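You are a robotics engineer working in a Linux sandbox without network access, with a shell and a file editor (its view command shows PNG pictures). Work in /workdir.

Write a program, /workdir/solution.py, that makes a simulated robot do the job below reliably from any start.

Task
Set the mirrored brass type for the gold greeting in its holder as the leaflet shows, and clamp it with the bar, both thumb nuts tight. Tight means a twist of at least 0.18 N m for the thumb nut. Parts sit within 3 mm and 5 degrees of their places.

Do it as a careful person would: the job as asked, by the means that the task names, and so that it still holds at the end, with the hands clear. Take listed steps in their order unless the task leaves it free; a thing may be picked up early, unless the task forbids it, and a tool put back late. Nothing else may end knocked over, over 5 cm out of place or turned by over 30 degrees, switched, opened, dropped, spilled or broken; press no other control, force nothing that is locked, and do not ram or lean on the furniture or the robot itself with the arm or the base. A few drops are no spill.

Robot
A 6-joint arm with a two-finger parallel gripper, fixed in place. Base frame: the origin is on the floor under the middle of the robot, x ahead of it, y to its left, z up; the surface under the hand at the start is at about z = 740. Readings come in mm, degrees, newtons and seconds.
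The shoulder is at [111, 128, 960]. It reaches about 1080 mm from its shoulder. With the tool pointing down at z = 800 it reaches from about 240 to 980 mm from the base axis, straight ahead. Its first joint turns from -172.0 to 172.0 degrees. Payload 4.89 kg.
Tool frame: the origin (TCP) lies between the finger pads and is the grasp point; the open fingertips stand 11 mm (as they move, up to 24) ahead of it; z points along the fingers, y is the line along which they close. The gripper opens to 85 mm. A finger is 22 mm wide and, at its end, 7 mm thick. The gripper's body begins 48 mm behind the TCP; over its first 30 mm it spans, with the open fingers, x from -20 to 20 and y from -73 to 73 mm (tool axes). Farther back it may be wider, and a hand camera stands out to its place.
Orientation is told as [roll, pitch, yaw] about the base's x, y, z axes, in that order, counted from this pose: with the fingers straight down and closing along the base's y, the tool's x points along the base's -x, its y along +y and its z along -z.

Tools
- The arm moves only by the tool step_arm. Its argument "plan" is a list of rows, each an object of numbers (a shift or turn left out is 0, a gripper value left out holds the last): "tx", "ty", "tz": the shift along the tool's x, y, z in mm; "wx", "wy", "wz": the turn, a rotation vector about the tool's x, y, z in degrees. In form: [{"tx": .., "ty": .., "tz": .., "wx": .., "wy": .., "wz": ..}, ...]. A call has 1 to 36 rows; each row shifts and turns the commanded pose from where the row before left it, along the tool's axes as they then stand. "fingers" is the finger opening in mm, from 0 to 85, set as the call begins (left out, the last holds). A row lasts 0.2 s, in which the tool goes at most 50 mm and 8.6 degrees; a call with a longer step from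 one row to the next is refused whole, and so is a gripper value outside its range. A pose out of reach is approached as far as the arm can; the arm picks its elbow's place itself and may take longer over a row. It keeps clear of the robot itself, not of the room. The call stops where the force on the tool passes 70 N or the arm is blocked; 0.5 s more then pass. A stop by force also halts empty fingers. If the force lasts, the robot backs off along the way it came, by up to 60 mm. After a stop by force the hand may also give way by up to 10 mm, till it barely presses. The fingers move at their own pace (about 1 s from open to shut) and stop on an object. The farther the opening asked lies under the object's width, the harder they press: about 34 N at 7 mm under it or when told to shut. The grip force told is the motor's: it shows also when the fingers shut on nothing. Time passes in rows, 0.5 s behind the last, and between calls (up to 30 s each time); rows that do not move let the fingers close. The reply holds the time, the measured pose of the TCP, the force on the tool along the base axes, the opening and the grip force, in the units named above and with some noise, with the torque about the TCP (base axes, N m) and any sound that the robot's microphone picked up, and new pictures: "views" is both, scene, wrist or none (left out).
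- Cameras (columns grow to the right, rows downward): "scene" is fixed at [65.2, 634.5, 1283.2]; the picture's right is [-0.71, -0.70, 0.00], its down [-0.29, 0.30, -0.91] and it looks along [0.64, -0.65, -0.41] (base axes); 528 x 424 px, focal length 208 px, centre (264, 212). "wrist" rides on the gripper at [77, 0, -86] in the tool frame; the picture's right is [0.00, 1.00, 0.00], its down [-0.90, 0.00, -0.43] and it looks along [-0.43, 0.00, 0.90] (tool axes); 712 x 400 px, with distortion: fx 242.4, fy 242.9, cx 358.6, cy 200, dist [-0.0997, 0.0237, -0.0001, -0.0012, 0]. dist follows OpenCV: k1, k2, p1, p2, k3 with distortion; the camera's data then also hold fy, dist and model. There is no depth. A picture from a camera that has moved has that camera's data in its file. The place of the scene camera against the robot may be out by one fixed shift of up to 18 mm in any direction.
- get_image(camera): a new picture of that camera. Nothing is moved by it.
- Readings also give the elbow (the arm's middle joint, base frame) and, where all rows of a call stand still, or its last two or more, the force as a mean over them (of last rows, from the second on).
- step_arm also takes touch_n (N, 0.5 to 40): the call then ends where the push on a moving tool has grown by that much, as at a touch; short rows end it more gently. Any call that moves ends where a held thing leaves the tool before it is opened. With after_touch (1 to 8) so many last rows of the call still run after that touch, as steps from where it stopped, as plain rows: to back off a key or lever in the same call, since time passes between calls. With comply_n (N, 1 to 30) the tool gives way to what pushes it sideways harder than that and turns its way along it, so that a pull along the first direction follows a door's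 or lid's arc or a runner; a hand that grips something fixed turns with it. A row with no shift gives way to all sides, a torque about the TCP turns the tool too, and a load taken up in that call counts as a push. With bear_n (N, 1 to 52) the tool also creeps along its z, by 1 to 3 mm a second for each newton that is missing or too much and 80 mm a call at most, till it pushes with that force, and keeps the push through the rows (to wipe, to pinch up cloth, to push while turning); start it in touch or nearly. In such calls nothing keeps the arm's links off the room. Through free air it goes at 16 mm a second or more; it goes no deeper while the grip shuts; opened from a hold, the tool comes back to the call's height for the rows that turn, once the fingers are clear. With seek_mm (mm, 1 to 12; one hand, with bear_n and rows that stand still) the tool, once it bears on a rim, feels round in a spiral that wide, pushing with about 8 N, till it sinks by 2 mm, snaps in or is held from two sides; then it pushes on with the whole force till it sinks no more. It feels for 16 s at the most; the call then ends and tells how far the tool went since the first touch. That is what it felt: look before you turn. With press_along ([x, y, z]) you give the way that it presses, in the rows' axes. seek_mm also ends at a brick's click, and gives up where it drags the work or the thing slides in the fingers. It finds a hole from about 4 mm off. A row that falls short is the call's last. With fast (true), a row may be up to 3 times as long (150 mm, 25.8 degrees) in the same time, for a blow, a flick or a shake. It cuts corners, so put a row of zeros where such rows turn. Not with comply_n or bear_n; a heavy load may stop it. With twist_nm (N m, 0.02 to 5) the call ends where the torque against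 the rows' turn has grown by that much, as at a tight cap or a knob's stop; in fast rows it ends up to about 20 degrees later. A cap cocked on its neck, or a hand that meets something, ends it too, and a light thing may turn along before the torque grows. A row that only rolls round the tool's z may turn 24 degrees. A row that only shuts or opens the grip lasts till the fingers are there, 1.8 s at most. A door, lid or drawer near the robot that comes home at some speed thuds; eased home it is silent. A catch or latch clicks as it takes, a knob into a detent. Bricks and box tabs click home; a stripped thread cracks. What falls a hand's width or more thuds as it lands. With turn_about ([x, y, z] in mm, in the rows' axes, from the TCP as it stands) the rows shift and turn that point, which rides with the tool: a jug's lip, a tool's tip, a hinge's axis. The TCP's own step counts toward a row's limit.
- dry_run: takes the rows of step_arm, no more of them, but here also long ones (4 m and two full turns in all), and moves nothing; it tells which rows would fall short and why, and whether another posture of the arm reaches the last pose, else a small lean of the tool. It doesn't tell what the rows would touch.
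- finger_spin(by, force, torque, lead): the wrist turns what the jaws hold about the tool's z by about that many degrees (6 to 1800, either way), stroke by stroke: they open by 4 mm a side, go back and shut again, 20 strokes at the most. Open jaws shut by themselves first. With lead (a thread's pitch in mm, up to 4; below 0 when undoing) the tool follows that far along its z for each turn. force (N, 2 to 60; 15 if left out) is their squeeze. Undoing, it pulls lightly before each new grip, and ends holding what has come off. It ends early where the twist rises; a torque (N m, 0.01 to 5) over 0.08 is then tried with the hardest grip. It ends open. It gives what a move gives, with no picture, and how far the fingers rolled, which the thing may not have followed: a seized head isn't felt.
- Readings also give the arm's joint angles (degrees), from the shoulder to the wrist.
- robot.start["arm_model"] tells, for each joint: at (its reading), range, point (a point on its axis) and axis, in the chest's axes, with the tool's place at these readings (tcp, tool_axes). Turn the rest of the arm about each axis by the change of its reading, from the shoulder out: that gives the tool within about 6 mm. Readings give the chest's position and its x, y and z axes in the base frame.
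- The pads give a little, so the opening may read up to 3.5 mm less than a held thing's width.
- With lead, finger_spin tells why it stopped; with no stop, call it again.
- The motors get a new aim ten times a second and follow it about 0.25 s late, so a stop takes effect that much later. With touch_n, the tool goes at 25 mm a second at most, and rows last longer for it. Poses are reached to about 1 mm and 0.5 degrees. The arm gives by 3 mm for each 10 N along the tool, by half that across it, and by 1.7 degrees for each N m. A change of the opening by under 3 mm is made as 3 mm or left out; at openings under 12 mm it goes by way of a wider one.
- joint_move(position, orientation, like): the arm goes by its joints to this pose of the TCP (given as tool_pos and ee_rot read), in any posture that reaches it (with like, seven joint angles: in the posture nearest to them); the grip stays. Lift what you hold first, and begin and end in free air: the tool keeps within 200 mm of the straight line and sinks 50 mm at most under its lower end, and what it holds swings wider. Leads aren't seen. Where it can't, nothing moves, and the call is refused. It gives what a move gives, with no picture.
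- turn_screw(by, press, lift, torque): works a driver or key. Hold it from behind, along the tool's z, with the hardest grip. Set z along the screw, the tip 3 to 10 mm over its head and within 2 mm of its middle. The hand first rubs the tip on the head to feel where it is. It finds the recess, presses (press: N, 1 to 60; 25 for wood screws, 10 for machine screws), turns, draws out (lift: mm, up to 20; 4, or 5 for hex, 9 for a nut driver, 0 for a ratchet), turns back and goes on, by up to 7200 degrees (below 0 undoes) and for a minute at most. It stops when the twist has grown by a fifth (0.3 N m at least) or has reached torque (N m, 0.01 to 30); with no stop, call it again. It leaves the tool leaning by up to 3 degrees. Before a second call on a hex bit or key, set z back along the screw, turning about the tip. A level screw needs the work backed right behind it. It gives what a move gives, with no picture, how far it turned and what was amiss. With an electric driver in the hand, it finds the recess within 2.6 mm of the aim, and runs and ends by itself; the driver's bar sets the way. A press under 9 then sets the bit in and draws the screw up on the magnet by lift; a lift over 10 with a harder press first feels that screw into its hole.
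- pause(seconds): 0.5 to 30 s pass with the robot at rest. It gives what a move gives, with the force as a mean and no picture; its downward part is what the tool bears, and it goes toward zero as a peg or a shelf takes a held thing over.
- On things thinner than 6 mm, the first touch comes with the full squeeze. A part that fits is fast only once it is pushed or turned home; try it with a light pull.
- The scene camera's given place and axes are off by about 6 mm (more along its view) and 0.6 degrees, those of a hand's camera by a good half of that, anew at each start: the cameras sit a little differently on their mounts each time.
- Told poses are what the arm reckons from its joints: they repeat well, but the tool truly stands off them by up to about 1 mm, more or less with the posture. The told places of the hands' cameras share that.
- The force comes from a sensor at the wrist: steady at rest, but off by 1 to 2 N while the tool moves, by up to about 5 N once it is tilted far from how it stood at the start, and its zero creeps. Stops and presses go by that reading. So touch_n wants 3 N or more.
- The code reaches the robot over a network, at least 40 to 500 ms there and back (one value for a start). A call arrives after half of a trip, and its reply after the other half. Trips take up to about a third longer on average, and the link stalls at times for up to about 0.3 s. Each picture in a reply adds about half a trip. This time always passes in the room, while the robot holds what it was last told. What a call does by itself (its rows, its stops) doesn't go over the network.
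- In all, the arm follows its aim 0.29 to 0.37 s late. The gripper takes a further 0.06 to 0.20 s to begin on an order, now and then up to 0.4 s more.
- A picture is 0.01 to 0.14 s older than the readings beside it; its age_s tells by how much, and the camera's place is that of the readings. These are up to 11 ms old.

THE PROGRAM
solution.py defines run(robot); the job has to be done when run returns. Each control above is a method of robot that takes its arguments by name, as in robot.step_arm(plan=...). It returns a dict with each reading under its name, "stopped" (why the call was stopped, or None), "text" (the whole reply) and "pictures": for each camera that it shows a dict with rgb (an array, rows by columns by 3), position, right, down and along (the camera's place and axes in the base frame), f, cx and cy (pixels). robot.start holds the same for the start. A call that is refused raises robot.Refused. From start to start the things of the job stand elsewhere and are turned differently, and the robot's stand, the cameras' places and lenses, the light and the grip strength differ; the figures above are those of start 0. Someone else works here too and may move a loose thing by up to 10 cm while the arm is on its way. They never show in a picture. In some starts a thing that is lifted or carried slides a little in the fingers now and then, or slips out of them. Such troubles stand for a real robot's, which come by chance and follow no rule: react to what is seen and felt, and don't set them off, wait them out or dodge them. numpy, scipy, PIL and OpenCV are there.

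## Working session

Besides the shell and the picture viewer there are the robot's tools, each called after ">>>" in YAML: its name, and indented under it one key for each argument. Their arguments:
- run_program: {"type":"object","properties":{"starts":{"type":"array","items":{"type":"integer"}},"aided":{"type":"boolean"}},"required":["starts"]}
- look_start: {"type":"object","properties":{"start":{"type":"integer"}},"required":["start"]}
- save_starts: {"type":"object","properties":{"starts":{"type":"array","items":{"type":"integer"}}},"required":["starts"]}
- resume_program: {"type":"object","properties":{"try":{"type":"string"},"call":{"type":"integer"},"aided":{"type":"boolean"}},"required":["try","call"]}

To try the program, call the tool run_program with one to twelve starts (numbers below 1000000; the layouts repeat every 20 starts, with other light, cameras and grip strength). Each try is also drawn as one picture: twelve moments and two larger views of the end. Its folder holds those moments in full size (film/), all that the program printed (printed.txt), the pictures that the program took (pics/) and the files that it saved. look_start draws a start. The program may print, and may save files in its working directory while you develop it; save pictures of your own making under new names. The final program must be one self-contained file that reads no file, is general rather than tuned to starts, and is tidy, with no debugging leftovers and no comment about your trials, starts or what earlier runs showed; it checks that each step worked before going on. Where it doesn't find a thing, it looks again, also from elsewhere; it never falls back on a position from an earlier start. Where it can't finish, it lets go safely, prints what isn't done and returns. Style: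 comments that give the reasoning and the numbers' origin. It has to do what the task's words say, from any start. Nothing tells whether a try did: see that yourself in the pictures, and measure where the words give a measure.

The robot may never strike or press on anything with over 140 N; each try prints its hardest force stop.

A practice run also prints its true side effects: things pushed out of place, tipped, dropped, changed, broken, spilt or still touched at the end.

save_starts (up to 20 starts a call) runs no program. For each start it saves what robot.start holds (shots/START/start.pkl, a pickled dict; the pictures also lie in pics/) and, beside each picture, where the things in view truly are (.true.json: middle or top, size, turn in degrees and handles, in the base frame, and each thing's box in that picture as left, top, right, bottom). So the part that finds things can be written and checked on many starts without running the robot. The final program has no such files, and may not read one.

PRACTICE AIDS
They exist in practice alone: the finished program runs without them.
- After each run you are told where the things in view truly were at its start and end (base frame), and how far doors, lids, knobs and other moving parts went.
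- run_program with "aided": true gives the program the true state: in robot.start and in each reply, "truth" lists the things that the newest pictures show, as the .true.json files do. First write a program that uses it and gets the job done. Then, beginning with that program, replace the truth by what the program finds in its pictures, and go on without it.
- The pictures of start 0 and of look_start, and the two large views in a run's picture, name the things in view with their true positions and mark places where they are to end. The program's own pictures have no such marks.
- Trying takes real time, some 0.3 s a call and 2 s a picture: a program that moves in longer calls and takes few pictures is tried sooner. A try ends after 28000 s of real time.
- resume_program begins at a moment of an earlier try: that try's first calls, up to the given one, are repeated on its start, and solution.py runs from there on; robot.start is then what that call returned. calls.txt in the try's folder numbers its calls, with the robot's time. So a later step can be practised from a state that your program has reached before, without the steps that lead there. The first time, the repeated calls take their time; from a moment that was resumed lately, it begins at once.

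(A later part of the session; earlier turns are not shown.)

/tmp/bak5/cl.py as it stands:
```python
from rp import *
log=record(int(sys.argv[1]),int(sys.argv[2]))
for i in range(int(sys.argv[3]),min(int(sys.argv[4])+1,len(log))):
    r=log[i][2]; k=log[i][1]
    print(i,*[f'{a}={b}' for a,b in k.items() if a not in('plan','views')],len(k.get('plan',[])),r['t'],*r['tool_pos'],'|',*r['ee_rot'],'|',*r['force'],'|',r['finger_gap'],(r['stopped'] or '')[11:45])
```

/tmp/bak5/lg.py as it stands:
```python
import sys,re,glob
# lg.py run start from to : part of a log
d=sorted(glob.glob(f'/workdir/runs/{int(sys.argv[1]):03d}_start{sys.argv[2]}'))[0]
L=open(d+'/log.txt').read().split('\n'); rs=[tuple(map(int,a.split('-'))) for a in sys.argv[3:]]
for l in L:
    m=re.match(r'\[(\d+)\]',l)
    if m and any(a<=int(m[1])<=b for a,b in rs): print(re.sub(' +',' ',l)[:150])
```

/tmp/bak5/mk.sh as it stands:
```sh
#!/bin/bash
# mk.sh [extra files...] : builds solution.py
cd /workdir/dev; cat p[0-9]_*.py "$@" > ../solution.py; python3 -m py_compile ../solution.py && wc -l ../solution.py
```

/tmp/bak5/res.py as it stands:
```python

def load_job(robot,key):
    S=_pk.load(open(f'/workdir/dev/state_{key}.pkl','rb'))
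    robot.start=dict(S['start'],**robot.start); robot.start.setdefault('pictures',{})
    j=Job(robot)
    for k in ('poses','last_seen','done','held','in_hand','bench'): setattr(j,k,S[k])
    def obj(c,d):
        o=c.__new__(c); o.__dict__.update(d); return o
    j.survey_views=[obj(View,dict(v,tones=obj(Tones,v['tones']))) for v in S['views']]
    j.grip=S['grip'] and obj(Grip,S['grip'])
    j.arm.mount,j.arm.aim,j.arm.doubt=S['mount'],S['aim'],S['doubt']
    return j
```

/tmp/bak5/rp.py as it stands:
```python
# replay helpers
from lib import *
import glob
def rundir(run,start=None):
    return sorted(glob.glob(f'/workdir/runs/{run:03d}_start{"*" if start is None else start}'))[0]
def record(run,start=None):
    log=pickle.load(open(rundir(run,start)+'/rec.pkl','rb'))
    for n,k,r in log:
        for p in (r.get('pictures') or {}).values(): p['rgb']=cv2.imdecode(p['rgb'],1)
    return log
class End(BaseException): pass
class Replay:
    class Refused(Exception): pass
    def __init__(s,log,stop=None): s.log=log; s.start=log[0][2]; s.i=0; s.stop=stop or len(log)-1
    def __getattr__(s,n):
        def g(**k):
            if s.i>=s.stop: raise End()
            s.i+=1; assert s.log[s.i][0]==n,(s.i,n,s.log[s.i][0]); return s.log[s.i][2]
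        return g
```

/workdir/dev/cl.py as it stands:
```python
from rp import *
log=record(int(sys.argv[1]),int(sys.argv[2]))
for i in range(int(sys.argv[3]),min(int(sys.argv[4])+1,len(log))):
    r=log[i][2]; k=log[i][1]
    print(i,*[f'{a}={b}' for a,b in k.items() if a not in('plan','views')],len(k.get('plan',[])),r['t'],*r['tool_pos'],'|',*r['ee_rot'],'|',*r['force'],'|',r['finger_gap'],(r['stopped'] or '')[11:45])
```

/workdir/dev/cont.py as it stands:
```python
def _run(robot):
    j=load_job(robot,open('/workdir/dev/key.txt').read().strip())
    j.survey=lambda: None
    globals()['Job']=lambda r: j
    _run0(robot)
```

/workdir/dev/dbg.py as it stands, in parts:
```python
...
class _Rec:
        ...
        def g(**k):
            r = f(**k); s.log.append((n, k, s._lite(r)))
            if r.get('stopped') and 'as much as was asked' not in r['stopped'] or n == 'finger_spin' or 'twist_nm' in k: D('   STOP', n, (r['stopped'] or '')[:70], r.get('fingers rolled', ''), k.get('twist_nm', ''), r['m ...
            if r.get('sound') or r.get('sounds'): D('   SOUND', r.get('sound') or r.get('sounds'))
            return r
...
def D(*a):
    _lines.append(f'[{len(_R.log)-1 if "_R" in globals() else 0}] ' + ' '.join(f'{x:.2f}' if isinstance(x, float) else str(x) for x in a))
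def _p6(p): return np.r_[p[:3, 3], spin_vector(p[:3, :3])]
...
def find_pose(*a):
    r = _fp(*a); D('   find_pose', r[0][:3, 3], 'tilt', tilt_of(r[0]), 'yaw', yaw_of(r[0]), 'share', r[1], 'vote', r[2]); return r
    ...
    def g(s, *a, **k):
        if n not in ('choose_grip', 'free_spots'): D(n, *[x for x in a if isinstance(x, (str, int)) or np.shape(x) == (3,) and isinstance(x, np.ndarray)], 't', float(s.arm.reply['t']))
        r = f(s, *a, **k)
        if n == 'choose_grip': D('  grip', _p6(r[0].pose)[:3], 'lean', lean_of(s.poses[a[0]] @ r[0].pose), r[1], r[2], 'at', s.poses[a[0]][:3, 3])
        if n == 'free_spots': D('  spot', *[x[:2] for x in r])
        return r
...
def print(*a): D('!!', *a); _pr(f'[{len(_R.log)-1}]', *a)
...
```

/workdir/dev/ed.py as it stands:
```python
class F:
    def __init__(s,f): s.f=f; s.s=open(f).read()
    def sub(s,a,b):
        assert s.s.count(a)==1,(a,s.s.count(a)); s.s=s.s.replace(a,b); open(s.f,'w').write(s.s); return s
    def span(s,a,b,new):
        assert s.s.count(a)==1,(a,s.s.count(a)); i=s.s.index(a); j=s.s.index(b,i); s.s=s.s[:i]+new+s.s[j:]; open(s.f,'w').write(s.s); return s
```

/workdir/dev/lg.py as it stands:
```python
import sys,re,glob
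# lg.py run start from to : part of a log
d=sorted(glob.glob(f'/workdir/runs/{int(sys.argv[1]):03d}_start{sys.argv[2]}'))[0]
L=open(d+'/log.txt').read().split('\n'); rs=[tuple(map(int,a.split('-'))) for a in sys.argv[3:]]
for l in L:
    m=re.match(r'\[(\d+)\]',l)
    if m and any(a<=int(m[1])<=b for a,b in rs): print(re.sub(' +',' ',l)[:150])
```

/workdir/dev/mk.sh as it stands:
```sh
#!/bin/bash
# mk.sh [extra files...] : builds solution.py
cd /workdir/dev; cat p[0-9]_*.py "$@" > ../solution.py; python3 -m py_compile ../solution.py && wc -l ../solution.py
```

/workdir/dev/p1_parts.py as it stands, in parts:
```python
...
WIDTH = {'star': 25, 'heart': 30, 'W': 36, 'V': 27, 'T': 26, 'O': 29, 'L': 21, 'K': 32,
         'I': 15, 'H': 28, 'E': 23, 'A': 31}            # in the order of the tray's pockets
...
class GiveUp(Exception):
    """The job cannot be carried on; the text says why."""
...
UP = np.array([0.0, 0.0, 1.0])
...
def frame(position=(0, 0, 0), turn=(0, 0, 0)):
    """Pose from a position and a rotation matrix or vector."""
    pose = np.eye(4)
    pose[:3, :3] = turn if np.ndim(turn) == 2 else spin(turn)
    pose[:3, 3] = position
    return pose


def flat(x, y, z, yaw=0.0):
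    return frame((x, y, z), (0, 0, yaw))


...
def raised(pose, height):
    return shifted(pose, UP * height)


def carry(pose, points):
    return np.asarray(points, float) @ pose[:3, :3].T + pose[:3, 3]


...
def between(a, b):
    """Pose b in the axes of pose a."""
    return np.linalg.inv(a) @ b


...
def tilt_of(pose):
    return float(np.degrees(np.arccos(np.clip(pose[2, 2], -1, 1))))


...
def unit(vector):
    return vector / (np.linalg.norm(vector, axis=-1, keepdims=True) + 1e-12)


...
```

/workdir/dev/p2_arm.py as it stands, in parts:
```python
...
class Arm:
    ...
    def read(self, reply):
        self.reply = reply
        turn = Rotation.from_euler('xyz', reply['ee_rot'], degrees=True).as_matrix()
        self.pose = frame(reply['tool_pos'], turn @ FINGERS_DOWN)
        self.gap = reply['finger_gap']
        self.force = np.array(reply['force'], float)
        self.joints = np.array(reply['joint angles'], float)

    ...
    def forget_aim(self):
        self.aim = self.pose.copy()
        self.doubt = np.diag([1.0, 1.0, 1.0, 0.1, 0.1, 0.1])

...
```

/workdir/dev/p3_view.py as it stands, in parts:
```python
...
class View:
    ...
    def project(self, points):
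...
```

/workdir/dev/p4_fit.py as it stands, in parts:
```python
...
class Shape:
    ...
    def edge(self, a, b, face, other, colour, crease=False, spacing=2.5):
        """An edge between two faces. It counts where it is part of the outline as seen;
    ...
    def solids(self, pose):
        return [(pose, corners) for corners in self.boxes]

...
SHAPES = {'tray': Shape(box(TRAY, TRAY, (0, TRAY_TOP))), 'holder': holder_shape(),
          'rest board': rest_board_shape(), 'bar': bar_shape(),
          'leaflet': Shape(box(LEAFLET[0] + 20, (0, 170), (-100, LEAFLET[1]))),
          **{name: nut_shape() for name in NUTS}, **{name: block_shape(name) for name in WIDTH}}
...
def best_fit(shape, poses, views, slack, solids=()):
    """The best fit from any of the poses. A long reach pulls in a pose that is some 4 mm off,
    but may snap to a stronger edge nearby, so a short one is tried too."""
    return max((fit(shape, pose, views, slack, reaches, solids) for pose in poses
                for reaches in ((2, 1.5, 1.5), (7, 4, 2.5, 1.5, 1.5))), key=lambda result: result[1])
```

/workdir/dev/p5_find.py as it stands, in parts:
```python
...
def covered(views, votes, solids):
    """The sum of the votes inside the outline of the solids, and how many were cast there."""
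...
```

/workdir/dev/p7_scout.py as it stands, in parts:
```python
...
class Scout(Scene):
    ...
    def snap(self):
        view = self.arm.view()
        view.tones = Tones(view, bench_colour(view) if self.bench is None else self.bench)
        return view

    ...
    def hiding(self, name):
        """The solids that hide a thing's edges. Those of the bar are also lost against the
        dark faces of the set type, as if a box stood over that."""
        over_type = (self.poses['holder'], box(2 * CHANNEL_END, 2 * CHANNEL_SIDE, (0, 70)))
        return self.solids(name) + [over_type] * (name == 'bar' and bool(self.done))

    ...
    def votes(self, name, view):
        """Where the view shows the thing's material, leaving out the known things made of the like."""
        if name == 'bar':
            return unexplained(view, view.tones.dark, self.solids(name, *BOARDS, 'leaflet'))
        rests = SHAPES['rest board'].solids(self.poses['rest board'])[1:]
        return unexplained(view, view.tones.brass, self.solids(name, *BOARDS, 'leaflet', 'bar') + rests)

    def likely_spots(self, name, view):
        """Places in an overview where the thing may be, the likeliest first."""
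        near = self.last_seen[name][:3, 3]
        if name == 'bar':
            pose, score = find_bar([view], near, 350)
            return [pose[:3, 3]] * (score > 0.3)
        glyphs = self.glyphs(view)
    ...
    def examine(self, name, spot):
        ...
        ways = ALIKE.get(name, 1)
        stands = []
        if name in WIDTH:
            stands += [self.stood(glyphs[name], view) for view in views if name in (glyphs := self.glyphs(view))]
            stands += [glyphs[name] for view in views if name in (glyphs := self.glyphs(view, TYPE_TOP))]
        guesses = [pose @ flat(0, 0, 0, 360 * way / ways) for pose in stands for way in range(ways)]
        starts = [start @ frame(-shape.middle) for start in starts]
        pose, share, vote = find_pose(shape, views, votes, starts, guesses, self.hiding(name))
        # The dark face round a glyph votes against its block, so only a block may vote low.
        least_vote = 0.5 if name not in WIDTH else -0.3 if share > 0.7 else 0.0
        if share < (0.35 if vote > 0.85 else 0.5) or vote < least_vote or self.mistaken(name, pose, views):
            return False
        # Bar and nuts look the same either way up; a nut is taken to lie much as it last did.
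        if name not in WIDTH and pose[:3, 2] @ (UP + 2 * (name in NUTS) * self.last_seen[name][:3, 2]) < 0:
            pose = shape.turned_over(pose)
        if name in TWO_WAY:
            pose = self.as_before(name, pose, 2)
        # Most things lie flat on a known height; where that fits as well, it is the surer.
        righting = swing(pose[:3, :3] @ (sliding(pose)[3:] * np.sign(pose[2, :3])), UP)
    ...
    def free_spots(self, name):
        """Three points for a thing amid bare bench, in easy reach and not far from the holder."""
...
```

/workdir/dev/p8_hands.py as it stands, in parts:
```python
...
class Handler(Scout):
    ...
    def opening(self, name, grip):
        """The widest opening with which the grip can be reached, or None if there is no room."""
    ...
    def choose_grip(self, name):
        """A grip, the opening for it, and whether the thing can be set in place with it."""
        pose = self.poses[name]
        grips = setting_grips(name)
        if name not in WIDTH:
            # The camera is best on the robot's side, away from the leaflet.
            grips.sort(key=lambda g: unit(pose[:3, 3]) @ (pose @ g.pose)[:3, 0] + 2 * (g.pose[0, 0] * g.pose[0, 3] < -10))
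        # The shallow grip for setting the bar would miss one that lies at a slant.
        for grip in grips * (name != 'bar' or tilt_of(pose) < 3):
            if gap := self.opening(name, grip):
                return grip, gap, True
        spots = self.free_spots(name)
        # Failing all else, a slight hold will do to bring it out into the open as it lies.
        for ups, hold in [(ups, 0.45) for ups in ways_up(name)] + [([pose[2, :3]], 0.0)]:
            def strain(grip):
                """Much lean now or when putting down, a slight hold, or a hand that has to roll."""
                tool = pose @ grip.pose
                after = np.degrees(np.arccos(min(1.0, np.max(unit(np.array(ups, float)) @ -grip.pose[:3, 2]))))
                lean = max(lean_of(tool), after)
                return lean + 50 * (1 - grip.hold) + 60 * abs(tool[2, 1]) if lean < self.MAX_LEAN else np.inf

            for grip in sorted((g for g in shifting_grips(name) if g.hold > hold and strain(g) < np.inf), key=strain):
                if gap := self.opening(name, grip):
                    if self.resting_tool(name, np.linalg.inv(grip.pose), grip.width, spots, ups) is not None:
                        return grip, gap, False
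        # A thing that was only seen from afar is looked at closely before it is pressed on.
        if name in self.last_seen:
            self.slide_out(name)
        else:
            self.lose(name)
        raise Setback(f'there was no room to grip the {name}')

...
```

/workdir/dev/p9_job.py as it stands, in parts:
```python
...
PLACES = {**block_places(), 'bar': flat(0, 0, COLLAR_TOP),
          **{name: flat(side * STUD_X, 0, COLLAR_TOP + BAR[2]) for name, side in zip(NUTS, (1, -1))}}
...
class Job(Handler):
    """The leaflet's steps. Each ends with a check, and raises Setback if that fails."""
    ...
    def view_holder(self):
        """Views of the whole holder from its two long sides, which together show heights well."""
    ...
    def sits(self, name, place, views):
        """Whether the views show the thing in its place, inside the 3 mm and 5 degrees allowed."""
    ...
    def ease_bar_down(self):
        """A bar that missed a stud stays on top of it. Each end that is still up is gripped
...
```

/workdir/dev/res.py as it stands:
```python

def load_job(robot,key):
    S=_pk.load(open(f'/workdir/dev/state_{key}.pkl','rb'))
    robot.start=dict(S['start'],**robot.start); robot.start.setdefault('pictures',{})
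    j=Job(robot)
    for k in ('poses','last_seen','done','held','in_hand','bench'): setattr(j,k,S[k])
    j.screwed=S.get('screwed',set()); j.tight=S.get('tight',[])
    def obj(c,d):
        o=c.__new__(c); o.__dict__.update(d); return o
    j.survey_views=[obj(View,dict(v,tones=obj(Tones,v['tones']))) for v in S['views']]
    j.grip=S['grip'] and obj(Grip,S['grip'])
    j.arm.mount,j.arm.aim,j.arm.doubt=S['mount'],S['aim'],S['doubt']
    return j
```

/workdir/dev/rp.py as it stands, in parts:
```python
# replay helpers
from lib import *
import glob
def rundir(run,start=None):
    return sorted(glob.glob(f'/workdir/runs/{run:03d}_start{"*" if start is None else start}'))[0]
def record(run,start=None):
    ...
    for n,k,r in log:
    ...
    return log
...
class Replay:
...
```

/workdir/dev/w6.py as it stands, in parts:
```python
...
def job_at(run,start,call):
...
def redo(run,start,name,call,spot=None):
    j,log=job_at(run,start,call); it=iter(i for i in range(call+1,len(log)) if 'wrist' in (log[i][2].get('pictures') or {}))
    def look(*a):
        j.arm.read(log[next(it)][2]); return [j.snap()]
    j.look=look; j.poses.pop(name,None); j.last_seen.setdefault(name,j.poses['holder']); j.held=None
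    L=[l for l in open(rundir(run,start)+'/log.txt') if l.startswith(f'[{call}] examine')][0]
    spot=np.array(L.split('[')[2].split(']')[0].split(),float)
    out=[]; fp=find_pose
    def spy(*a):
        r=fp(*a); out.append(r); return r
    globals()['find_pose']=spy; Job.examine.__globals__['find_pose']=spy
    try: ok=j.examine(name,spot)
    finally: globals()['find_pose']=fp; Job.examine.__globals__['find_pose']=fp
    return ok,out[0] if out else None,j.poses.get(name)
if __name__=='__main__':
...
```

```bash
cd /workdir/dev; cat > w8.py <<'E'
from w6 import *
def views_at(run,start,call):
    j,log=job_at(run,start,call); vs=[]
    for i in range(call+1,len(log)):
        if 'wrist' in (log[i][2].get('pictures') or {}) and len(vs)<3: j.arm.read(log[i][2]); vs.append(j.snap())
    j.poses.pop('bar',None); return j,vs
S=SHAPES['bar']
for call,p0 in ((636,flat(684,314,780,155)),(453,flat(697,302,780,153))):
    j,vs=views_at(42,217,call); votes=[j.votes('bar',v) for v in vs]
    for roll in (0,90):
      for dz in (0,4):
        p=raised(p0,dz)@frame(S.middle,(roll,0,0))@frame(-S.middle)
        p,sh=best_fit(S,[p],vs,(4,4,6,8,8,8),j.hiding('bar')); t,c=covered(vs,votes,S.solids(p))
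        print(call,roll,carry(p,S.middle),'tilt %.0f share %.2f vote %.2f total %d'%(tilt_of(p),sh,t/c,t))
    if call==636:
        v=vs[1]; c=v.project(carry(p0,S.middle)).astype(int)
        a=np.hstack([np.uint8(v.image[:,:,::-1]),np.dstack([np.uint8(127+127*votes[1])]*3)]); cv2.imwrite('/tmp/m.png',cv2.resize(np.hstack([a[:300,200:520],a[:300,912:1232]]),None,fx=1.6,fy=1.6))
E
python3 w8.py
```

```text
636 0 [684.47 314.14 784.75] tilt 2 share 0.90 vote 0.33 total 721
636 0 [684.47 314.14 784.78] tilt 2 share 0.90 vote 0.33 total 717
636 90 [685.54 313.62 785.42] tilt 103 share 0.67 vote 0.36 total 640
636 90 [685.6  313.56 785.53] tilt 103 share 0.67 vote 0.37 total 652
453 0 [695.86 304.44 771.18] tilt 11 share 0.66 vote 0.30 total 834
453 0 [695.89 304.43 771.24] tilt 11 share 0.67 vote 0.30 total 837
453 90 [696.51 306.25 777.79] tilt 81 share 0.88 vote 0.61 total 1389
453 90 [696.52 306.25 777.86] tilt 81 share 0.88 vote 0.61 total 1388
```

View /tmp/m.png

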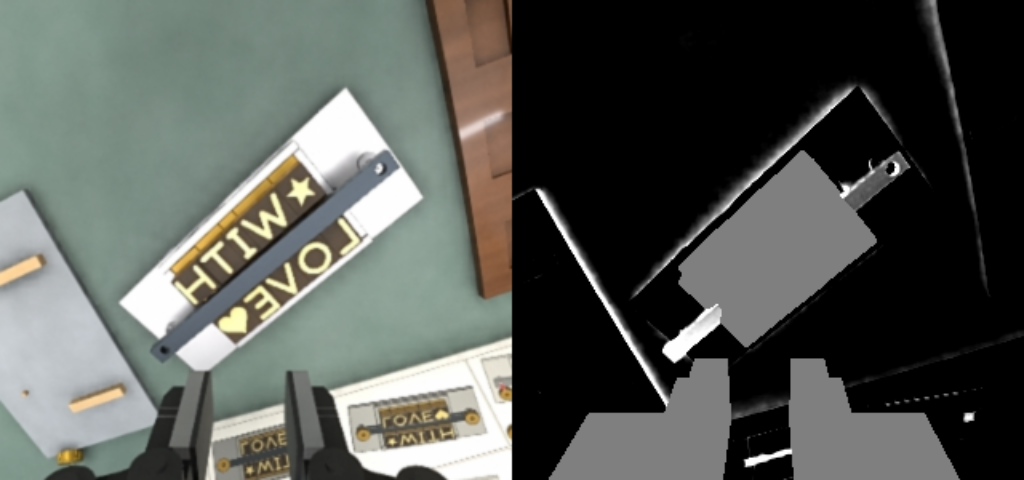

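```bash
cd /workdir/dev; python3 - <<'E'
from ed import F
f=F('p7_scout.py')
f.span("        # The dark face round a glyph votes against","        if share < (0.35",'''        if name == 'bar':
            # Its outline says little of how it is rolled, so flat and on edge are both tried.
            along, across = pose[:3, 0], unit(np.cross(UP, pose[:3, 0]))
            lying = frame(carry(pose, shape.middle), np.c_[along, across, np.cross(along, across)])
            guesses = [raised(lying, z) @ frame(turn=(roll, 0, 0)) @ frame(-shape.middle)
                       for z in (-4, 0, 4) for roll in (0, 90)]
            pose, share, vote = find_pose(shape, views, votes, [pose], guesses, self.hiding(name))
        # The dark face round a glyph votes against its block, and a sheen against any thing,
        # so the better the edges agree, the less is asked of the colour.
        least_vote = (0.0 if name in WIDTH else 0.5) - 0.3 * (share > 0.7)
''')
E
sed -i 's/return ok,out\[0\] if out/return ok,out[-1] if out/' w6.py; python3 w6.py 42 217 bar 636 640 453 603 509; python3 w6.py 42 226 bar 228 252; python3 st2.py 42 217 620
cat > perch.py <<'E'


# ---- DEV ONLY: aim the bar off its studs ----
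_lu = Job.line_up; _off = [OFFSET]
def _line_up(s, tool, height):
    if _off:
        H = s.poses['holder']; tool = H @ _off.pop() @ np.linalg.inv(H) @ tool
    a = _lu(s, tool, height); D('line_up', _p6(between(tool, a)), _p6(between(raised(tool, height), s.arm.pose))); return a
Job.line_up = _line_up
Job.run_nut_down = lambda s, n: (_ for _ in ()).throw(GiveUp('enough'))
E
sed 's/OFFSET/flat(2.0, 0.8, 0, 0)/' perch.py > /tmp/pe.py; ./mk.sh dbg.py res.py cont.py /tmp/pe.py
```

```text
636 True [684.58 314.34 779.75] tilt 2.5 yaw 154.7 share 0.90 vote 0.33 [684.58 314.34 779.75]
640 True [684.62 314.22 779.81] tilt 2.5 yaw 154.7 share 0.89 vote 0.43 [684.62 314.22 779.81]
453 True [694.28 301.94 776.83] tilt 79.2 yaw 152.9 share 0.88 vote 0.63 [694.28 301.94 776.83]
603 True [609.3  163.91 741.26] tilt 17.6 yaw 121.1 share 0.94 vote 0.96 [609.3  163.91 741.26]
509 False [889.15 101.52 720.99] tilt 79.8 yaw -129.2 share 0.37 vote -0.88 False
228 True [ 643.31 -391.17  770.48] tilt 15.3 yaw 39.0 share 0.76 vote 0.76 [ 643.31 -391.17  770.48]
252 True [ 642.52 -389.86  769.04] tilt 10.4 yaw -140.0 share 0.78 vote 0.86 [ 642.52 -389.86  769.04]
42_217_614 resume at 614 ['star', 'W', 'I', 'T', 'H', 'L', 'O', 'V', 'E', 'heart'] None
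2168 ../solution.py
```

>>> resume_program:
  try: "042_start217"
  call: 614

```text
start 217: the program ran to its end; ended at 2775 s after 128 calls; force stops 0; side effects: none; picture: runs/043_start217/film.png
truly, at the start (base frame, mm): type holder middle [682.0, 314.0, 760.0], turned -25.0 degrees; brass star block middle [470.0, 393.0, 763.0], turned -45.0 degrees; letter w block middle [385.0, 479.0, 763.0], turned -45.0 degrees; letter i block middle [586.0, 509.0, 763.0], turned -45.0 degrees; letter t block middle [528.0, 451.0, 763.0], turned -45.0 degrees; letter h block middle [544.0, 551.0, 763.0], turned -45.0 degrees; letter l block middle [444.0, 536.0, 763.0], turned -45.0 degrees; letter o block middle [486.0, 494.0, 763.0], turned -45.0 degrees; letter v block middle [343.0, 521.0, 763.0], turned -45.0 degrees; letter e block middle [502.0, 594.0, 763.0], turned -45.0 degrees; brass heart block middle [428.0, 436.0, 763.0], turned -45.0 degrees; clamp bar middle [831.0, 173.0, 764.0], turned 45.0 degrees; thumb nut middle [876.0, 90.0, 755.0], turned 54.0 degrees
truly, at the end (base frame, mm): type holder middle [682.0, 314.0, 760.0], turned -25.0 degrees; brass star block middle [624.0, 316.0, 768.0], turned 155.0 degrees; letter w block middle [652.0, 303.0, 768.0], turned 155.0 degrees; letter i block middle [675.0, 293.0, 768.0], turned 155.0 degrees; letter t block middle [694.0, 284.0, 768.0], turned 155.0 degrees; letter h block middle [719.0, 273.0, 768.0], turned 154.0 degrees; letter l block middle [641.0, 358.0, 768.0], turned 155.0 degrees; letter o block middle [664.0, 347.0, 768.0], turned 155.0 degrees; letter v block middle [689.0, 335.0, 768.0], turned 155.0 degrees; letter e block middle [712.0, 325.0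, 768.0], turned 156.0 degrees; brass heart block middle [736.0, 314.0, 768.0], turned 156.0 degrees; clamp bar middle [674.0, 167.0, 745.0], turned 119.0 degrees; thumb nut middle [974.0, 213.0, 753.0], turned -74.0 degrees; thumb nut middle [876.0, 90.0, 755.0], turned 54.0 degrees; clamp board middle [852.0, 152.0, 749.0], turned -45.0 degrees; leaflet middle [814.0, 547.0, 873.0], turned -48.0 degrees
[11] Setback: there was no room to grip the bar
[24] Setback: there was no room to grip the bar
[37] Setback: there was no room to grip the bar
[50] Setback: there was no room to grip the bar
[63] Setback: there was no room to grip the bar
[76] Setback: there was no room to grip the bar
[88] Setback: the bar is not in the fingers
[101] Setback: there was no room to grip the bar
[114] Setback: there was no room to grip the bar
[127] Setback: there was no room to grip the bar
[127] Cannot go on: the same step failed ten times
[128] Not done: bar not in place, first nut not in place, second nut not in place, first nut not tight, second nut not tight
```

```bash
cd /workdir/dev; python3 lg.py 43 217 10-70 | cut -c1-150; python3 cl.py 43 217 20 50 | cut -c1-140 | grep -a "bear_n\|touch_n\|fingers=0"
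```

```text
[11] !! Setback: there was no room to grip the bar
[11] recover t 2145.70
[13] search bar t 2148.70
[14] examine bar [612.4 160.4 764. ] t 2152.60
[17] find_pose [617.3 164.9 740.9] tilt 1.54 yaw 120.34 share 0.93 vote 0.96288157
[17] find_pose [614. 162.9 749.4] tilt 129.66 yaw 120.28 share 0.93 vote 0.95170784
[17] fit examine ['bar'] [ 0.1 0. 2.2 0. -0. -0. ] 0.45
[17] review t 2165.40
[19] fit_bar bar t 2177.60
[19] spot [602.6 164.2] [ 742.6 -105.8] [672.6 -5.8]
[19] slide_out bar t 2177.60
[24] !! Setback: there was no room to grip the bar
[24] recover t 2215.30
[26] search bar t 2218.30
[27] examine bar [621.6 160.8 764. ] t 2222.20
[30] find_pose [626.6 165. 740.8] tilt 1.61 yaw 120.33 share 0.93 vote 0.96435493
[30] find_pose [623.4 163. 749.3] tilt 130.37 yaw 120.25 share 0.94 vote 0.94697046
[30] fit examine ['bar'] [-0.1 0. 1.5 -0. -0.6 0. ] 0.32
[30] review t 2234.80
[32] fit_bar bar t 2246.10
[32] spot [602.7 164.3] [ 742.7 -105.7] [672.7 -5.7]
[32] slide_out bar t 2246.10
[37] !! Setback: there was no room to grip the bar
[37] recover t 2286.10
[39] search bar t 2289.10
[40] examine bar [631. 160.8 764. ] t 2292.90
[43] find_pose [636.2 164.7 740.2] tilt 1.61 yaw 121.38 share 0.92 vote 0.965419
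[43] find_pose [633. 162.6 748.8] tilt 130.37 yaw 121.36 share 0.94 vote 0.95302904
[43] fit examine ['bar'] [-0.1 0. 0.8 -0. -1.1 -0. ] 0.28
[43] review t 2305.40
[45] fit_bar bar t 2317.20
[45] spot [602.7 164.2] [ 742.7 -105.8] [672.7 -5.8]
[45] slide_out bar t 2317.20
[50] !! Setback: there was no room to grip the bar
[50] recover t 2358.70
[52] search bar t 2361.70
[53] examine bar [637.5 163.6 764. ] t 2365.60
[56] find_pose [643.6 163.6 741.1] tilt 17.79 yaw 121.90 share 0.96 vote 0.94566375
[56] find_pose [643.6 163.6 741.1] tilt 17.80 yaw 121.90 share 0.96 vote 0.94566375
[56] fit examine ['bar'] [ 0. -0.2 0. -0. 0. -0. ] 0.91
[56] review t 2378.00
[58] fit_bar bar t 2389.20
[58] spot [612.4 164.1] [ 742.4 -105.9] [672.4 -5.9]
[58] slide_out bar t 2389.20
[63] !! Setback: there was no room to grip the bar
[63] recover t 2424.30
[65] search bar t 2427.30
[66] examine bar [647.6 160.6 764. ] t 2431.30
[69] find_pose [652.3 163.3 740.9] tilt 18.29 yaw 121.90 share 0.96 vote 0.9527447
[69] find_pose [652.3 163.3 740.9] tilt 18.34 yaw 121.90 share 0.96 vote 0.9527447
[69] fit examine ['bar'] [-0. -0.1 0. -0. -0. -0. ] 0.89
[69] review t 2443.80
20 fingers=0.0 31 2207.9 616.7 165.1 824.1 | 0.0 -0.2 119.7 | -0.6 -0.6 0.3 | 0.0 
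22 touch_n=5 12 2212.7 617.1 165.3 774.1 | 0.0 -0.2 119.7 | -0.6 -0.4 0.8 | 0.0 row 12: the force on the tool chan
24 touch_n=14 3 2215.3 626.5 165.3 773.8 | 0.1 -0.2 119.6 | -4.6 -0.2 5.9 | 0.0 
33 fingers=0.0 31 2278.7 625.9 165.1 824.4 | -0.2 -0.2 119.3 | -1.1 -0.9 0.0 | 0.0 
35 touch_n=5 12 2283.4 626.2 165.0 774.1 | -0.2 -0.2 119.2 | -0.9 -1.2 1.3 | 0.0 row 12: the force on the tool chan
37 touch_n=14 3 2286.1 635.7 164.9 774.0 | -0.1 -0.1 119.7 | -4.1 0.4 4.9 | 0.0 
46 fingers=0.0 31 2351.3 635.8 164.8 823.4 | 0.0 -0.1 120.7 | -1.5 -0.5 -0.6 | 0.0 
48 touch_n=5 12 2356.0 636.6 165.0 774.1 | 0.0 -0.1 120.7 | -0.8 0.2 0.2 | 0.0 row 12: the force on the tool chan
50 touch_n=14 3 2358.7 645.6 164.8 774.1 | 0.1 -0.1 120.7 | -4.2 -0.6 5.9 | 0.0 
```

```bash
cd /workdir/dev; python3 - <<'E'
from ed import F
f=F('p7_scout.py')
f.sub("            # Its outline says little of how it is rolled, so flat and on edge are both tried.\n","            # Its outline says little of how it is rolled, but it rests either flat or on edge.\n")
f.sub("            pose, share, vote = find_pose(shape, views, votes, [pose], guesses, self.hiding(name))\n","            pose, share = best_fit(shape, guesses, views, (4, 4, 4, 0, 3, 3), self.hiding(name))\n")
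f=F('p8_hands.py')
f.span("        # The shallow grip for setting the bar would miss","        spots = self.free_spots(name)\n        # Failing",'''        direct = next(((grip, gap, True) for grip in grips if (gap := self.opening(name, grip))), None)
        # The shallow grip for setting the bar may well miss one that lies at a slant.
        if direct and (name != 'bar' or tilt_of(pose) < 3):
            return direct
''')
f.sub('''        # A thing that was only seen from afar''','''        if direct:
            return direct
        # A thing that was only seen from afar''')
E
cat > w9.py <<'E'
from w6 import *
import re
from multiprocessing import Pool
def one(a):
    run,st,c=a
    try: ok,r,p=redo(run,st,'bar',c)
    except Exception as e: return f'{a} EXC {e!r}'
    if not ok: return f'{run}/{st}/{c} no ({r[1]:.2f} {r[2]:.2f})'
    j,log=job_at(run,st,c); j.poses['bar']=p; j.held=None; j.last_seen['bar']=p; j.slide_out=lambda n:None
    try: g=j.choose_grip('bar'); g='set' if g[2] else 'shift'
    except Setback: g='NOROOM'
    m=carry(p,SHAPES['bar'].middle)
    return f'{run}/{st}/{c} z {m[2]:.1f} pitch {np.degrees(np.arcsin(p[2,0])):.1f} tilt {tilt_of(p):.0f} {g}'
jobs=[]
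for d in sorted(glob.glob('/workdir/runs/0[34][0-9]_*')):
    run,st=map(int,re.findall(r'\d+',d[14:]))
    if run<38: continue
    L=open(d+'/log.txt').read()
    cs=[int(c) for c in re.findall(r'\[(\d+)\] examine bar',L) if int(c)>40 or run==43]
    jobs+=[(run,st,c) for c in (cs[::3] if len(cs)>6 else cs)]
with Pool(2) as P: print(*P.map(one,jobs),sep=' | ')
E
time python3 w9.py
```

```text
40/216/263 z 745.0 pitch -0.0 tilt 0 set | 40/216/280 z 745.0 pitch -0.0 tilt 0 set | 40/218/348 z 756.4 pitch -5.4 tilt 5 shift | 40/218/365 z 757.0 pitch 0.0 tilt 0 set | 40/219/379 z 745.0 pitch -0.0 tilt 0 set | 40/219/396 z 745.0 pitch -0.0 tilt 0 set | 40/222/345 z 764.0 pitch 0.0 tilt 0 set | 40/222/362 z 745.0 pitch -0.0 tilt 0 set | 42/217/453 z 771.8 pitch -5.6 tilt 6 NOROOM | 42/217/474 z 776.7 pitch 6.8 tilt 90 NOROOM | 42/217/496 z 776.7 pitch -6.6 tilt 90 NOROOM | 42/217/509 no (0.39 -0.89) | 42/217/539 z 778.4 pitch -7.1 tilt 90 shift | 42/217/554 z 778.9 pitch -7.1 tilt 90 shift | 42/217/592 z 745.0 pitch 0.0 tilt 0 set | 42/217/636 z 784.7 pitch -0.1 tilt 0 set | 42/217/650 no (0.28 -0.37) | 42/217/662 z 784.9 pitch -0.0 tilt 0 set | 42/217/674 no (0.25 -0.31) | 42/223/214 z 745.0 pitch 0.0 tilt 0 set | 42/223/223 z 745.0 pitch -0.0 tilt 0 set | 42/223/240 z 789.0 pitch 0.0 tilt 0 set | 42/224/325 z 745.0 pitch -0.0 tilt 0 set | 42/224/342 z 745.0 pitch -0.0 tilt 0 set | 42/224/356 z 745.0 pitch -0.0 tilt 0 set | 42/225/335 z 745.0 pitch -0.0 tilt 0 set | 42/226/228 z 774.9 pitch 9.7 tilt 10 shift | 42/226/240 z 775.3 pitch 9.7 tilt 10 shift | 42/226/252 z 774.0 pitch -9.6 tilt 10 shift | 42/226/266 z 773.2 pitch 9.8 tilt 10 shift | 42/226/280 z 774.1 pitch 10.6 tilt 11 shift | 43/217/1 z 745.0 pitch 0.0 tilt 0 set | 43/217/40 z 745.0 pitch 0.0 tilt 0 set | 43/217/79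 z 745.0 pitch 0.0 tilt 0 set | 43/217/117 z 745.0 pitch 0.0 tilt 0 set
real	2m31.363s
user	4m35.400s
sys	0m7.514s
```

```bash
cd /workdir/dev; ./mk.sh dbg.py res.py cont.py /tmp/pe.py
```

```text
2170 ../solution.py
```

>>> resume_program:
  try: "042_start217"
  call: 614

```text
start 217: the program ran to its end; ended at 2151 s after 22 calls; force stops 0; side effects: none; picture: runs/044_start217/film.png
truly, at the start (base frame, mm): type holder middle [682.0, 314.0, 760.0], turned -25.0 degrees; brass star block middle [470.0, 393.0, 763.0], turned -45.0 degrees; letter w block middle [385.0, 479.0, 763.0], turned -45.0 degrees; letter i block middle [586.0, 509.0, 763.0], turned -45.0 degrees; letter t block middle [528.0, 451.0, 763.0], turned -45.0 degrees; letter h block middle [544.0, 551.0, 763.0], turned -45.0 degrees; letter l block middle [444.0, 536.0, 763.0], turned -45.0 degrees; letter o block middle [486.0, 494.0, 763.0], turned -45.0 degrees; letter v block middle [343.0, 521.0, 763.0], turned -45.0 degrees; letter e block middle [502.0, 594.0, 763.0], turned -45.0 degrees; brass heart block middle [428.0, 436.0, 763.0], turned -45.0 degrees; clamp bar middle [831.0, 173.0, 764.0], turned 45.0 degrees; thumb nut middle [876.0, 90.0, 755.0], turned 54.0 degrees
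truly, at the end (base frame, mm): type holder middle [682.0, 314.0, 760.0], turned -25.0 degrees; brass star block middle [624.0, 316.0, 768.0], turned 155.0 degrees; letter w block middle [652.0, 303.0, 768.0], turned 155.0 degrees; letter i block middle [675.0, 293.0, 768.0], turned 155.0 degrees; letter t block middle [694.0, 284.0, 768.0], turned 155.0 degrees; letter h block middle [719.0, 273.0, 768.0], turned 154.0 degrees; letter l block middle [641.0, 358.0, 768.0], turned 155.0 degrees; letter o block middle [664.0, 347.0, 768.0], turned 155.0 degrees; letter v block middle [689.0, 335.0, 768.0], turned 155.0 degrees; letter e block middle [712.0, 325.0, 768.0], turned 156.0 degrees; brass heart block middle [736.0, 314.0, 768.0], turned 156.0 degrees; clamp bar middle [682.0, 314.0, 765.0], turned 156.0 degrees; thumb nut middle [974.0, 213.0, 753.0], turned -74.0 degrees; thumb nut middle [876.0, 90.0, 755.0], turned 54.0 degrees; leaflet middle [814.0, 547.0, 873.0], turned -48.0 degrees; clamp board middle [852.0, 152.0, 749.0], turned -45.0 degrees
[21] Cannot go on: enough
[22] Not done: first nut not in place, second nut not in place, first nut not tight, second nut not tight
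```

```bash
cd /workdir/dev; python3 lg.py 44 217 10-70 | cut -c1-150 | head -20; python3 cl.py 44 217 16 45 | cut -c1-140 | grep -a "bear_n\|touch_n\|fingers=0" | head
```

```text
[13] fit hover bar [-0.3 -0.4 -0.1 0. 0.1 -0.3] 1.00
[16] line_up [ 1. -0.2 0. 0. -0. -0.5] [ 0.1 -0.3 0.2 -0. -0.2 -0.1]
[17] feel True [ 1.8 0.8 20.4] yaw -0.03 F [ 0.5 1. -2.5] M [-1.7 0.3 -0.2] gap 14.80
[21] fit sits bar [ 0.6 0.3 -0.4 -0.6 0.1 0.2] 0.93
[21] fit sits bar [ 0.6 -0. -0.3 -0.3 0.1 0.3] 0.93
[21] !! Cannot go on: enough
[22] !! Not done: first nut not in place, second nut not in place, first nut not tight, second nut not tight
17 touch_n=6 9 2136.0 661.4 323.0 809.6 | 0.3 -0.4 -24.7 | -0.9 -0.7 -2.5 | 14.8 row 9: the force on the tool chang
```

```bash
cd /workdir/dev; sed 's/OFFSET/flat(2.8, 0.3, 0, 0)/' perch.py > /tmp/pe.py; ./mk.sh dbg.py res.py cont.py /tmp/pe.py
```

```text
2170 ../solution.py
```

>>> resume_program:
  try: "042_start217"
  call: 614

```text
start 217: the program ran to its end; ended at 2148 s after 21 calls; force stops 0; side effects: none; picture: runs/045_start217/film.png
truly, at the start (base frame, mm): type holder middle [682.0, 314.0, 760.0], turned -25.0 degrees; brass star block middle [470.0, 393.0, 763.0], turned -45.0 degrees; letter w block middle [385.0, 479.0, 763.0], turned -45.0 degrees; letter i block middle [586.0, 509.0, 763.0], turned -45.0 degrees; letter t block middle [528.0, 451.0, 763.0], turned -45.0 degrees; letter h block middle [544.0, 551.0, 763.0], turned -45.0 degrees; letter l block middle [444.0, 536.0, 763.0], turned -45.0 degrees; letter o block middle [486.0, 494.0, 763.0], turned -45.0 degrees; letter v block middle [343.0, 521.0, 763.0], turned -45.0 degrees; letter e block middle [502.0, 594.0, 763.0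], turned -45.0 degrees; brass heart block middle [428.0, 436.0, 763.0], turned -45.0 degrees; clamp bar middle [831.0, 173.0, 764.0], turned 45.0 degrees; thumb nut middle [876.0, 90.0, 755.0], turned 54.0 degrees
truly, at the end (base frame, mm): type holder middle [682.0, 314.0, 760.0], turned -25.0 degrees; brass star block middle [624.0, 316.0, 768.0], turned 155.0 degrees; letter w block middle [652.0, 303.0, 768.0], turned 155.0 degrees; letter i block middle [675.0, 293.0, 768.0], turned 155.0 degrees; letter t block middle [694.0, 284.0, 768.0], turned 155.0 degrees; letter h block middle [719.0, 273.0, 768.0], turned 154.0 degrees; letter l block middle [641.0, 358.0, 768.0], turned 155.0 degrees; letter o block middle [664.0, 347.0, 768.0], turned 155.0 degrees; letter v block middle [689.0, 335.0, 768.0], turned 155.0 degrees; letter e block middle [712.0, 325.0, 768.0], turned 156.0 degrees; brass heart block middle [736.0, 314.0, 768.0], turned 156.0 degrees; clamp bar middle [681.0, 315.0, 765.0], turned 155.0 degrees; thumb nut middle [974.0, 213.0, 753.0], turned -74.0 degrees; thumb nut middle [876.0, 90.0, 755.0], turned 54.0 degrees; leaflet middle [814.0, 547.0, 873.0], turned -48.0 degrees; clamp board middle [852.0, 152.0, 749.0], turned -45.0 degrees
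[20] Cannot go on: enough
[21] Not done: first nut not in place, second nut not in place, first nut not tight, second nut not tight
```

```bash
cd /workdir/dev; python3 lg.py 45 217 14-70 | cut -c1-150 | head -20; python3 cl.py 45 217 16 45 | cut -c1-140 | grep -a "bear_n\|touch_n\|fingers=0" | head; sed 's/OFFSET/flat(0, 1.5, 0, 0.82)/' perch.py > /tmp/pe.py; ./mk.sh dbg.py res.py cont.py /tmp/pe.py
```

```text
[15] line_up [ 0.2 0.1 0. -0. -0. -0.5] [-0.3 -0.1 0.1 -0.1 0.1 -0.1]
[16] feel True [ 1.8 0.1 19.4] yaw 0.13 F [ 0.2 2.1 -1.6] M [-2.7 0.1 -0.1] gap 14.80
[20] fit sits bar [ 1.3 -0. -0.5 0.5 0.1 -0.2] 0.94
[20] fit sits bar [ 0.9 -0.3 -0.5 0.7 0.1 -0.1] 0.94
[20] !! Cannot go on: enough
[21] !! Not done: first nut not in place, second nut not in place, first nut not tight, second nut not tight
16 touch_n=6 9 2133.8 662.1 323.4 808.5 | 0.3 -0.1 -24.7 | -1.0 -1.8 -1.6 | 14.8 row 9: the force on the tool chang
2170 ../solution.py
```

>>> resume_program:
  try: "042_start217"
  call: 614

```text
start 217: the program ran to its end; ended at 2160 s after 22 calls; force stops 0; side effects: none; picture: runs/046_start217/film.png
truly, at the start (base frame, mm): type holder middle [682.0, 314.0, 760.0], turned -25.0 degrees; brass star block middle [470.0, 393.0, 763.0], turned -45.0 degrees; letter w block middle [385.0, 479.0, 763.0], turned -45.0 degrees; letter i block middle [586.0, 509.0, 763.0], turned -45.0 degrees; letter t block middle [528.0, 451.0, 763.0], turned -45.0 degrees; letter h block middle [544.0, 551.0, 763.0], turned -45.0 degrees; letter l block middle [444.0, 536.0, 763.0], turned -45.0 degrees; letter o block middle [486.0, 494.0, 763.0], turned -45.0 degrees; letter v block middle [343.0, 521.0, 763.0], turned -45.0 degrees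; letter e block middle [502.0, 594.0, 763.0], turned -45.0 degrees; brass heart block middle [428.0, 436.0, 763.0], turned -45.0 degrees; clamp bar middle [831.0, 173.0, 764.0], turned 45.0 degrees; thumb nut middle [876.0, 90.0, 755.0], turned 54.0 degrees
truly, at the end (base frame, mm): type holder middle [682.0, 314.0, 760.0], turned -25.0 degrees; brass star block middle [624.0, 316.0, 768.0], turned 155.0 degrees; letter w block middle [652.0, 303.0, 768.0], turned 155.0 degrees; letter i block middle [675.0, 293.0, 768.0], turned 155.0 degrees; letter t block middle [694.0, 284.0, 768.0], turned 155.0 degrees; letter h block middle [719.0, 273.0, 768.0], turned 155.0 degrees; letter l block middle [641.0, 358.0, 768.0], turned 155.0 degrees; letter o block middle [664.0, 348.0, 768.0], turned 155.0 degrees; letter v block middle [690.0, 336.0, 768.0], turned 155.0 degrees; letter e block middle [712.0, 325.0, 768.0], turned 155.0 degrees; brass heart block middle [736.0, 314.0, 768.0], turned 155.0 degrees; clamp bar middle [683.0, 315.0, 765.0], turned 155.0 degrees; thumb nut middle [974.0, 213.0, 753.0], turned -74.0 degrees; thumb nut middle [876.0, 90.0, 755.0], turned 54.0 degrees; leaflet middle [814.0, 547.0, 873.0], turned -48.0 degrees; clamp board middle [852.0, 152.0, 749.0], turned -45.0 degrees
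[21] Cannot go on: enough
[22] Not done: first nut not in place, second nut not in place, first nut not tight, second nut not tight
```

```bash
cd /workdir/dev; python3 lg.py 46 217 14-70 | cut -c1-150 | head -20; python3 cl.py 46 217 16 45 | cut -c1-140 | grep -a "bear_n\|touch_n\|fingers=0" | head
```

```text
[15] line_up [ 1. -0.4 0. -0. -0. -0.5] [ 0.4 -0.4 0.5 0.2 0.1 0.1]
[16] feel True [ 0.5 2.1 22. ] yaw 0.74 F [ 1. 1.4 -2.2] M [-1.9 0.9 0. ] gap 14.80
[17] STOP step_arm stopped in row 6: it sank and bears again, or is held from two sides; -0.01 33.10
[17] seek True [ 2.1 1.2 19.6] yaw -0.07 F [-0.3 0.4 -1.6] M [-1.9 1. -0.1] gap 14.80
[21] fit sits bar [-0.4 -0.5 -0.5 0.8 0.3 0. ] 0.94
[21] fit sits bar [-0.2 -0.8 -0.5 0.9 0.3 0.2] 0.94
[21] !! Cannot go on: enough
[22] !! Not done: first nut not in place, second nut not in place, first nut not tight, second nut not tight
16 touch_n=6 9 2134.0 662.4 320.9 811.1 | -0.2 0.2 -24.0 | -1.5 -0.9 -2.2 | 14.8 row 9: the force on the tool chang
17 bear_n=10 seek_mm=2.5 6 2145.2 661.0 322.3 808.5 | 0.9 -0.3 -24.8 | 0.1 -0.5 -1.6 | 14.8 row 6: it sank and bears again, or
```

```bash
cd /workdir/dev; cat > /tmp/pe.py <<'E'
def _run(robot):
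    j=load_job(robot,'42_217_614'); j.arm.forget_aim()
    j.poses['bar']=j.poses['holder']@raised(PLACES['bar'],20); j.held=None
    vs=j.view_holder(); print('sits', j.sits('bar',PLACES['bar'],vs))
    j.ease_bar_down(); vs=j.view_holder(); print('sits', j.sits('bar',PLACES['bar'],vs))
E
./mk.sh dbg.py res.py /tmp/pe.py; grep -n "" ../runs/042_start217/calls.txt | sed -n '629,632p' | cut -c1-100
```

```text
2160 ../solution.py
629:629 2131.0 s step_arm
630:630 2132.6 s step_arm
631:631 2134.3 s step_arm
632:632 2137.9 s step_arm
```

>>> resume_program:
  try: "042_start217"
  call: 631

```text
start 217: the program ran to its end; ended at 2188 s after 15 calls; force stops 0; side effects: none; picture: runs/047_start217/film.png
truly, at the start (base frame, mm): type holder middle [682.0, 314.0, 760.0], turned -25.0 degrees; brass star block middle [470.0, 393.0, 763.0], turned -45.0 degrees; letter w block middle [385.0, 479.0, 763.0], turned -45.0 degrees; letter i block middle [586.0, 509.0, 763.0], turned -45.0 degrees; letter t block middle [528.0, 451.0, 763.0], turned -45.0 degrees; letter h block middle [544.0, 551.0, 763.0], turned -45.0 degrees; letter l block middle [444.0, 536.0, 763.0], turned -45.0 degrees; letter o block middle [486.0, 494.0, 763.0], turned -45.0 degrees; letter v block middle [343.0, 521.0, 763.0], turned -45.0 degrees; letter e block middle [502.0, 594.0, 763.0], turned -45.0 degrees; brass heart block middle [428.0, 436.0, 763.0], turned -45.0 degrees; clamp bar middle [831.0, 173.0, 764.0], turned 45.0 degrees; thumb nut middle [876.0, 90.0, 755.0], turned 54.0 degrees
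truly, at the end (base frame, mm): type holder middle [682.0, 314.0, 760.0], turned -25.0 degrees; brass star block middle [624.0, 316.0, 768.0], turned 155.0 degrees; letter w block middle [652.0, 303.0, 768.0], turned 155.0 degrees; letter i block middle [675.0, 293.0, 768.0], turned 155.0 degrees; letter t block middle [694.0, 284.0, 768.0], turned 155.0 degrees; letter h block middle [719.0, 273.0, 768.0], turned 155.0 degrees; letter l block middle [641.0, 358.0, 768.0], turned 155.0 degrees; letter o block middle [664.0, 347.0, 768.0], turned 155.0 degrees; letter v block middle [689.0, 335.0, 768.0], turned 155.0 degrees; letter e block middle [712.0, 325.0, 768.0], turned 156.0 degrees; brass heart block middle [736.0, 314.0, 768.0], turned 156.0 degrees; clamp bar middle [683.0, 314.0, 765.0], turned 155.0 degrees; thumb nut middle [974.0, 213.0, 753.0], turned -74.0 degrees; thumb nut middle [876.0, 90.0, 755.0], turned 54.0 degrees; clamp board middle [852.0, 152.0, 749.0], turned -45.0 degrees; leaflet middle [814.0, 547.0, 873.0], turned -48.0 degrees
[2] sits False
[15] sits True
```

```bash
cd /workdir/dev; python3 lg.py 47 217 0-70 | cut -c1-150 | head -20; python3 cl.py 47 217 2 20 | cut -c1-140
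```

```text
[2] fit sits bar [ 3.5 3.5 7.3 -1.9 6.2 1.7] 0.39
[2] !! sits False
[6] STOP step_arm stopped in row 6: it sank and bears again, or is held from two sides; -0.02 32.50
[15] fit sits bar [-0.3 -0.1 -0.4 -0.3 0.2 -0. ] 0.93
[15] !! sits True
2 24 2145.2 679.9 309.3 892.5 | 0.2 -0.3 -114.7 | -0.9 -0.6 0.1 | 24.3 
3 fingers=31.0 35 2154.1 605.0 349.5 830.2 | -0.1 0.1 155.3 | -1.4 -0.6 0.0 | 31.5 
4 touch_n=6 7 2156.3 605.5 349.7 806.1 | -0.1 0.1 155.3 | -1.9 -1.1 0.1 | 31.5 
5 fingers=0.0 4 2158.3 605.4 349.7 806.2 | -0.1 0.1 155.2 | -1.6 -1.5 0.6 | 14.8 
6 bear_n=8 seek_mm=2.5 6 2164.4 603.4 350.4 785.8 | -0.3 2.5 155.3 | -0.2 -1.2 0.9 | 14.8 row 6: it sank and bears again, or
7 fingers=31.0 3 2166.2 603.4 350.4 785.8 | -0.3 2.5 155.3 | -0.8 -0.4 0.6 | 31.5 
8 5 2168.1 605.0 349.8 831.2 | 0.0 0.2 155.3 | -1.2 -1.0 0.2 | 31.5 
9 fingers=31.0 5 2170.0 760.1 278.7 830.8 | 0.0 0.1 155.3 | -1.3 -0.6 -0.5 | 31.5 
10 touch_n=6 7 2172.2 760.4 278.6 806.5 | 0.0 0.2 155.3 | -0.7 -0.5 0.6 | 31.5 
11 fingers=0.0 4 2174.4 760.4 278.6 806.6 | 0.0 0.2 155.3 | -0.7 -0.4 0.9 | 0.0 
12 fingers=31.0 4 2176.6 760.4 278.6 806.6 | 0.0 0.2 155.3 | -0.9 -0.4 0.7 | 30.8 
13 3 2178.0 759.8 278.5 831.7 | 0.0 0.2 155.3 | -1.0 -0.8 -0.4 | 30.8 
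14 13 2181.6 685.4 320.0 893.2 | -0.2 -0.2 65.3 | -0.6 -1.0 -0.1 | 30.8 
15 24 2187.6 680.3 308.6 893.2 | 0.1 -0.1 -114.6 | -1.2 -0.3 -0.3 | 30.8 
```

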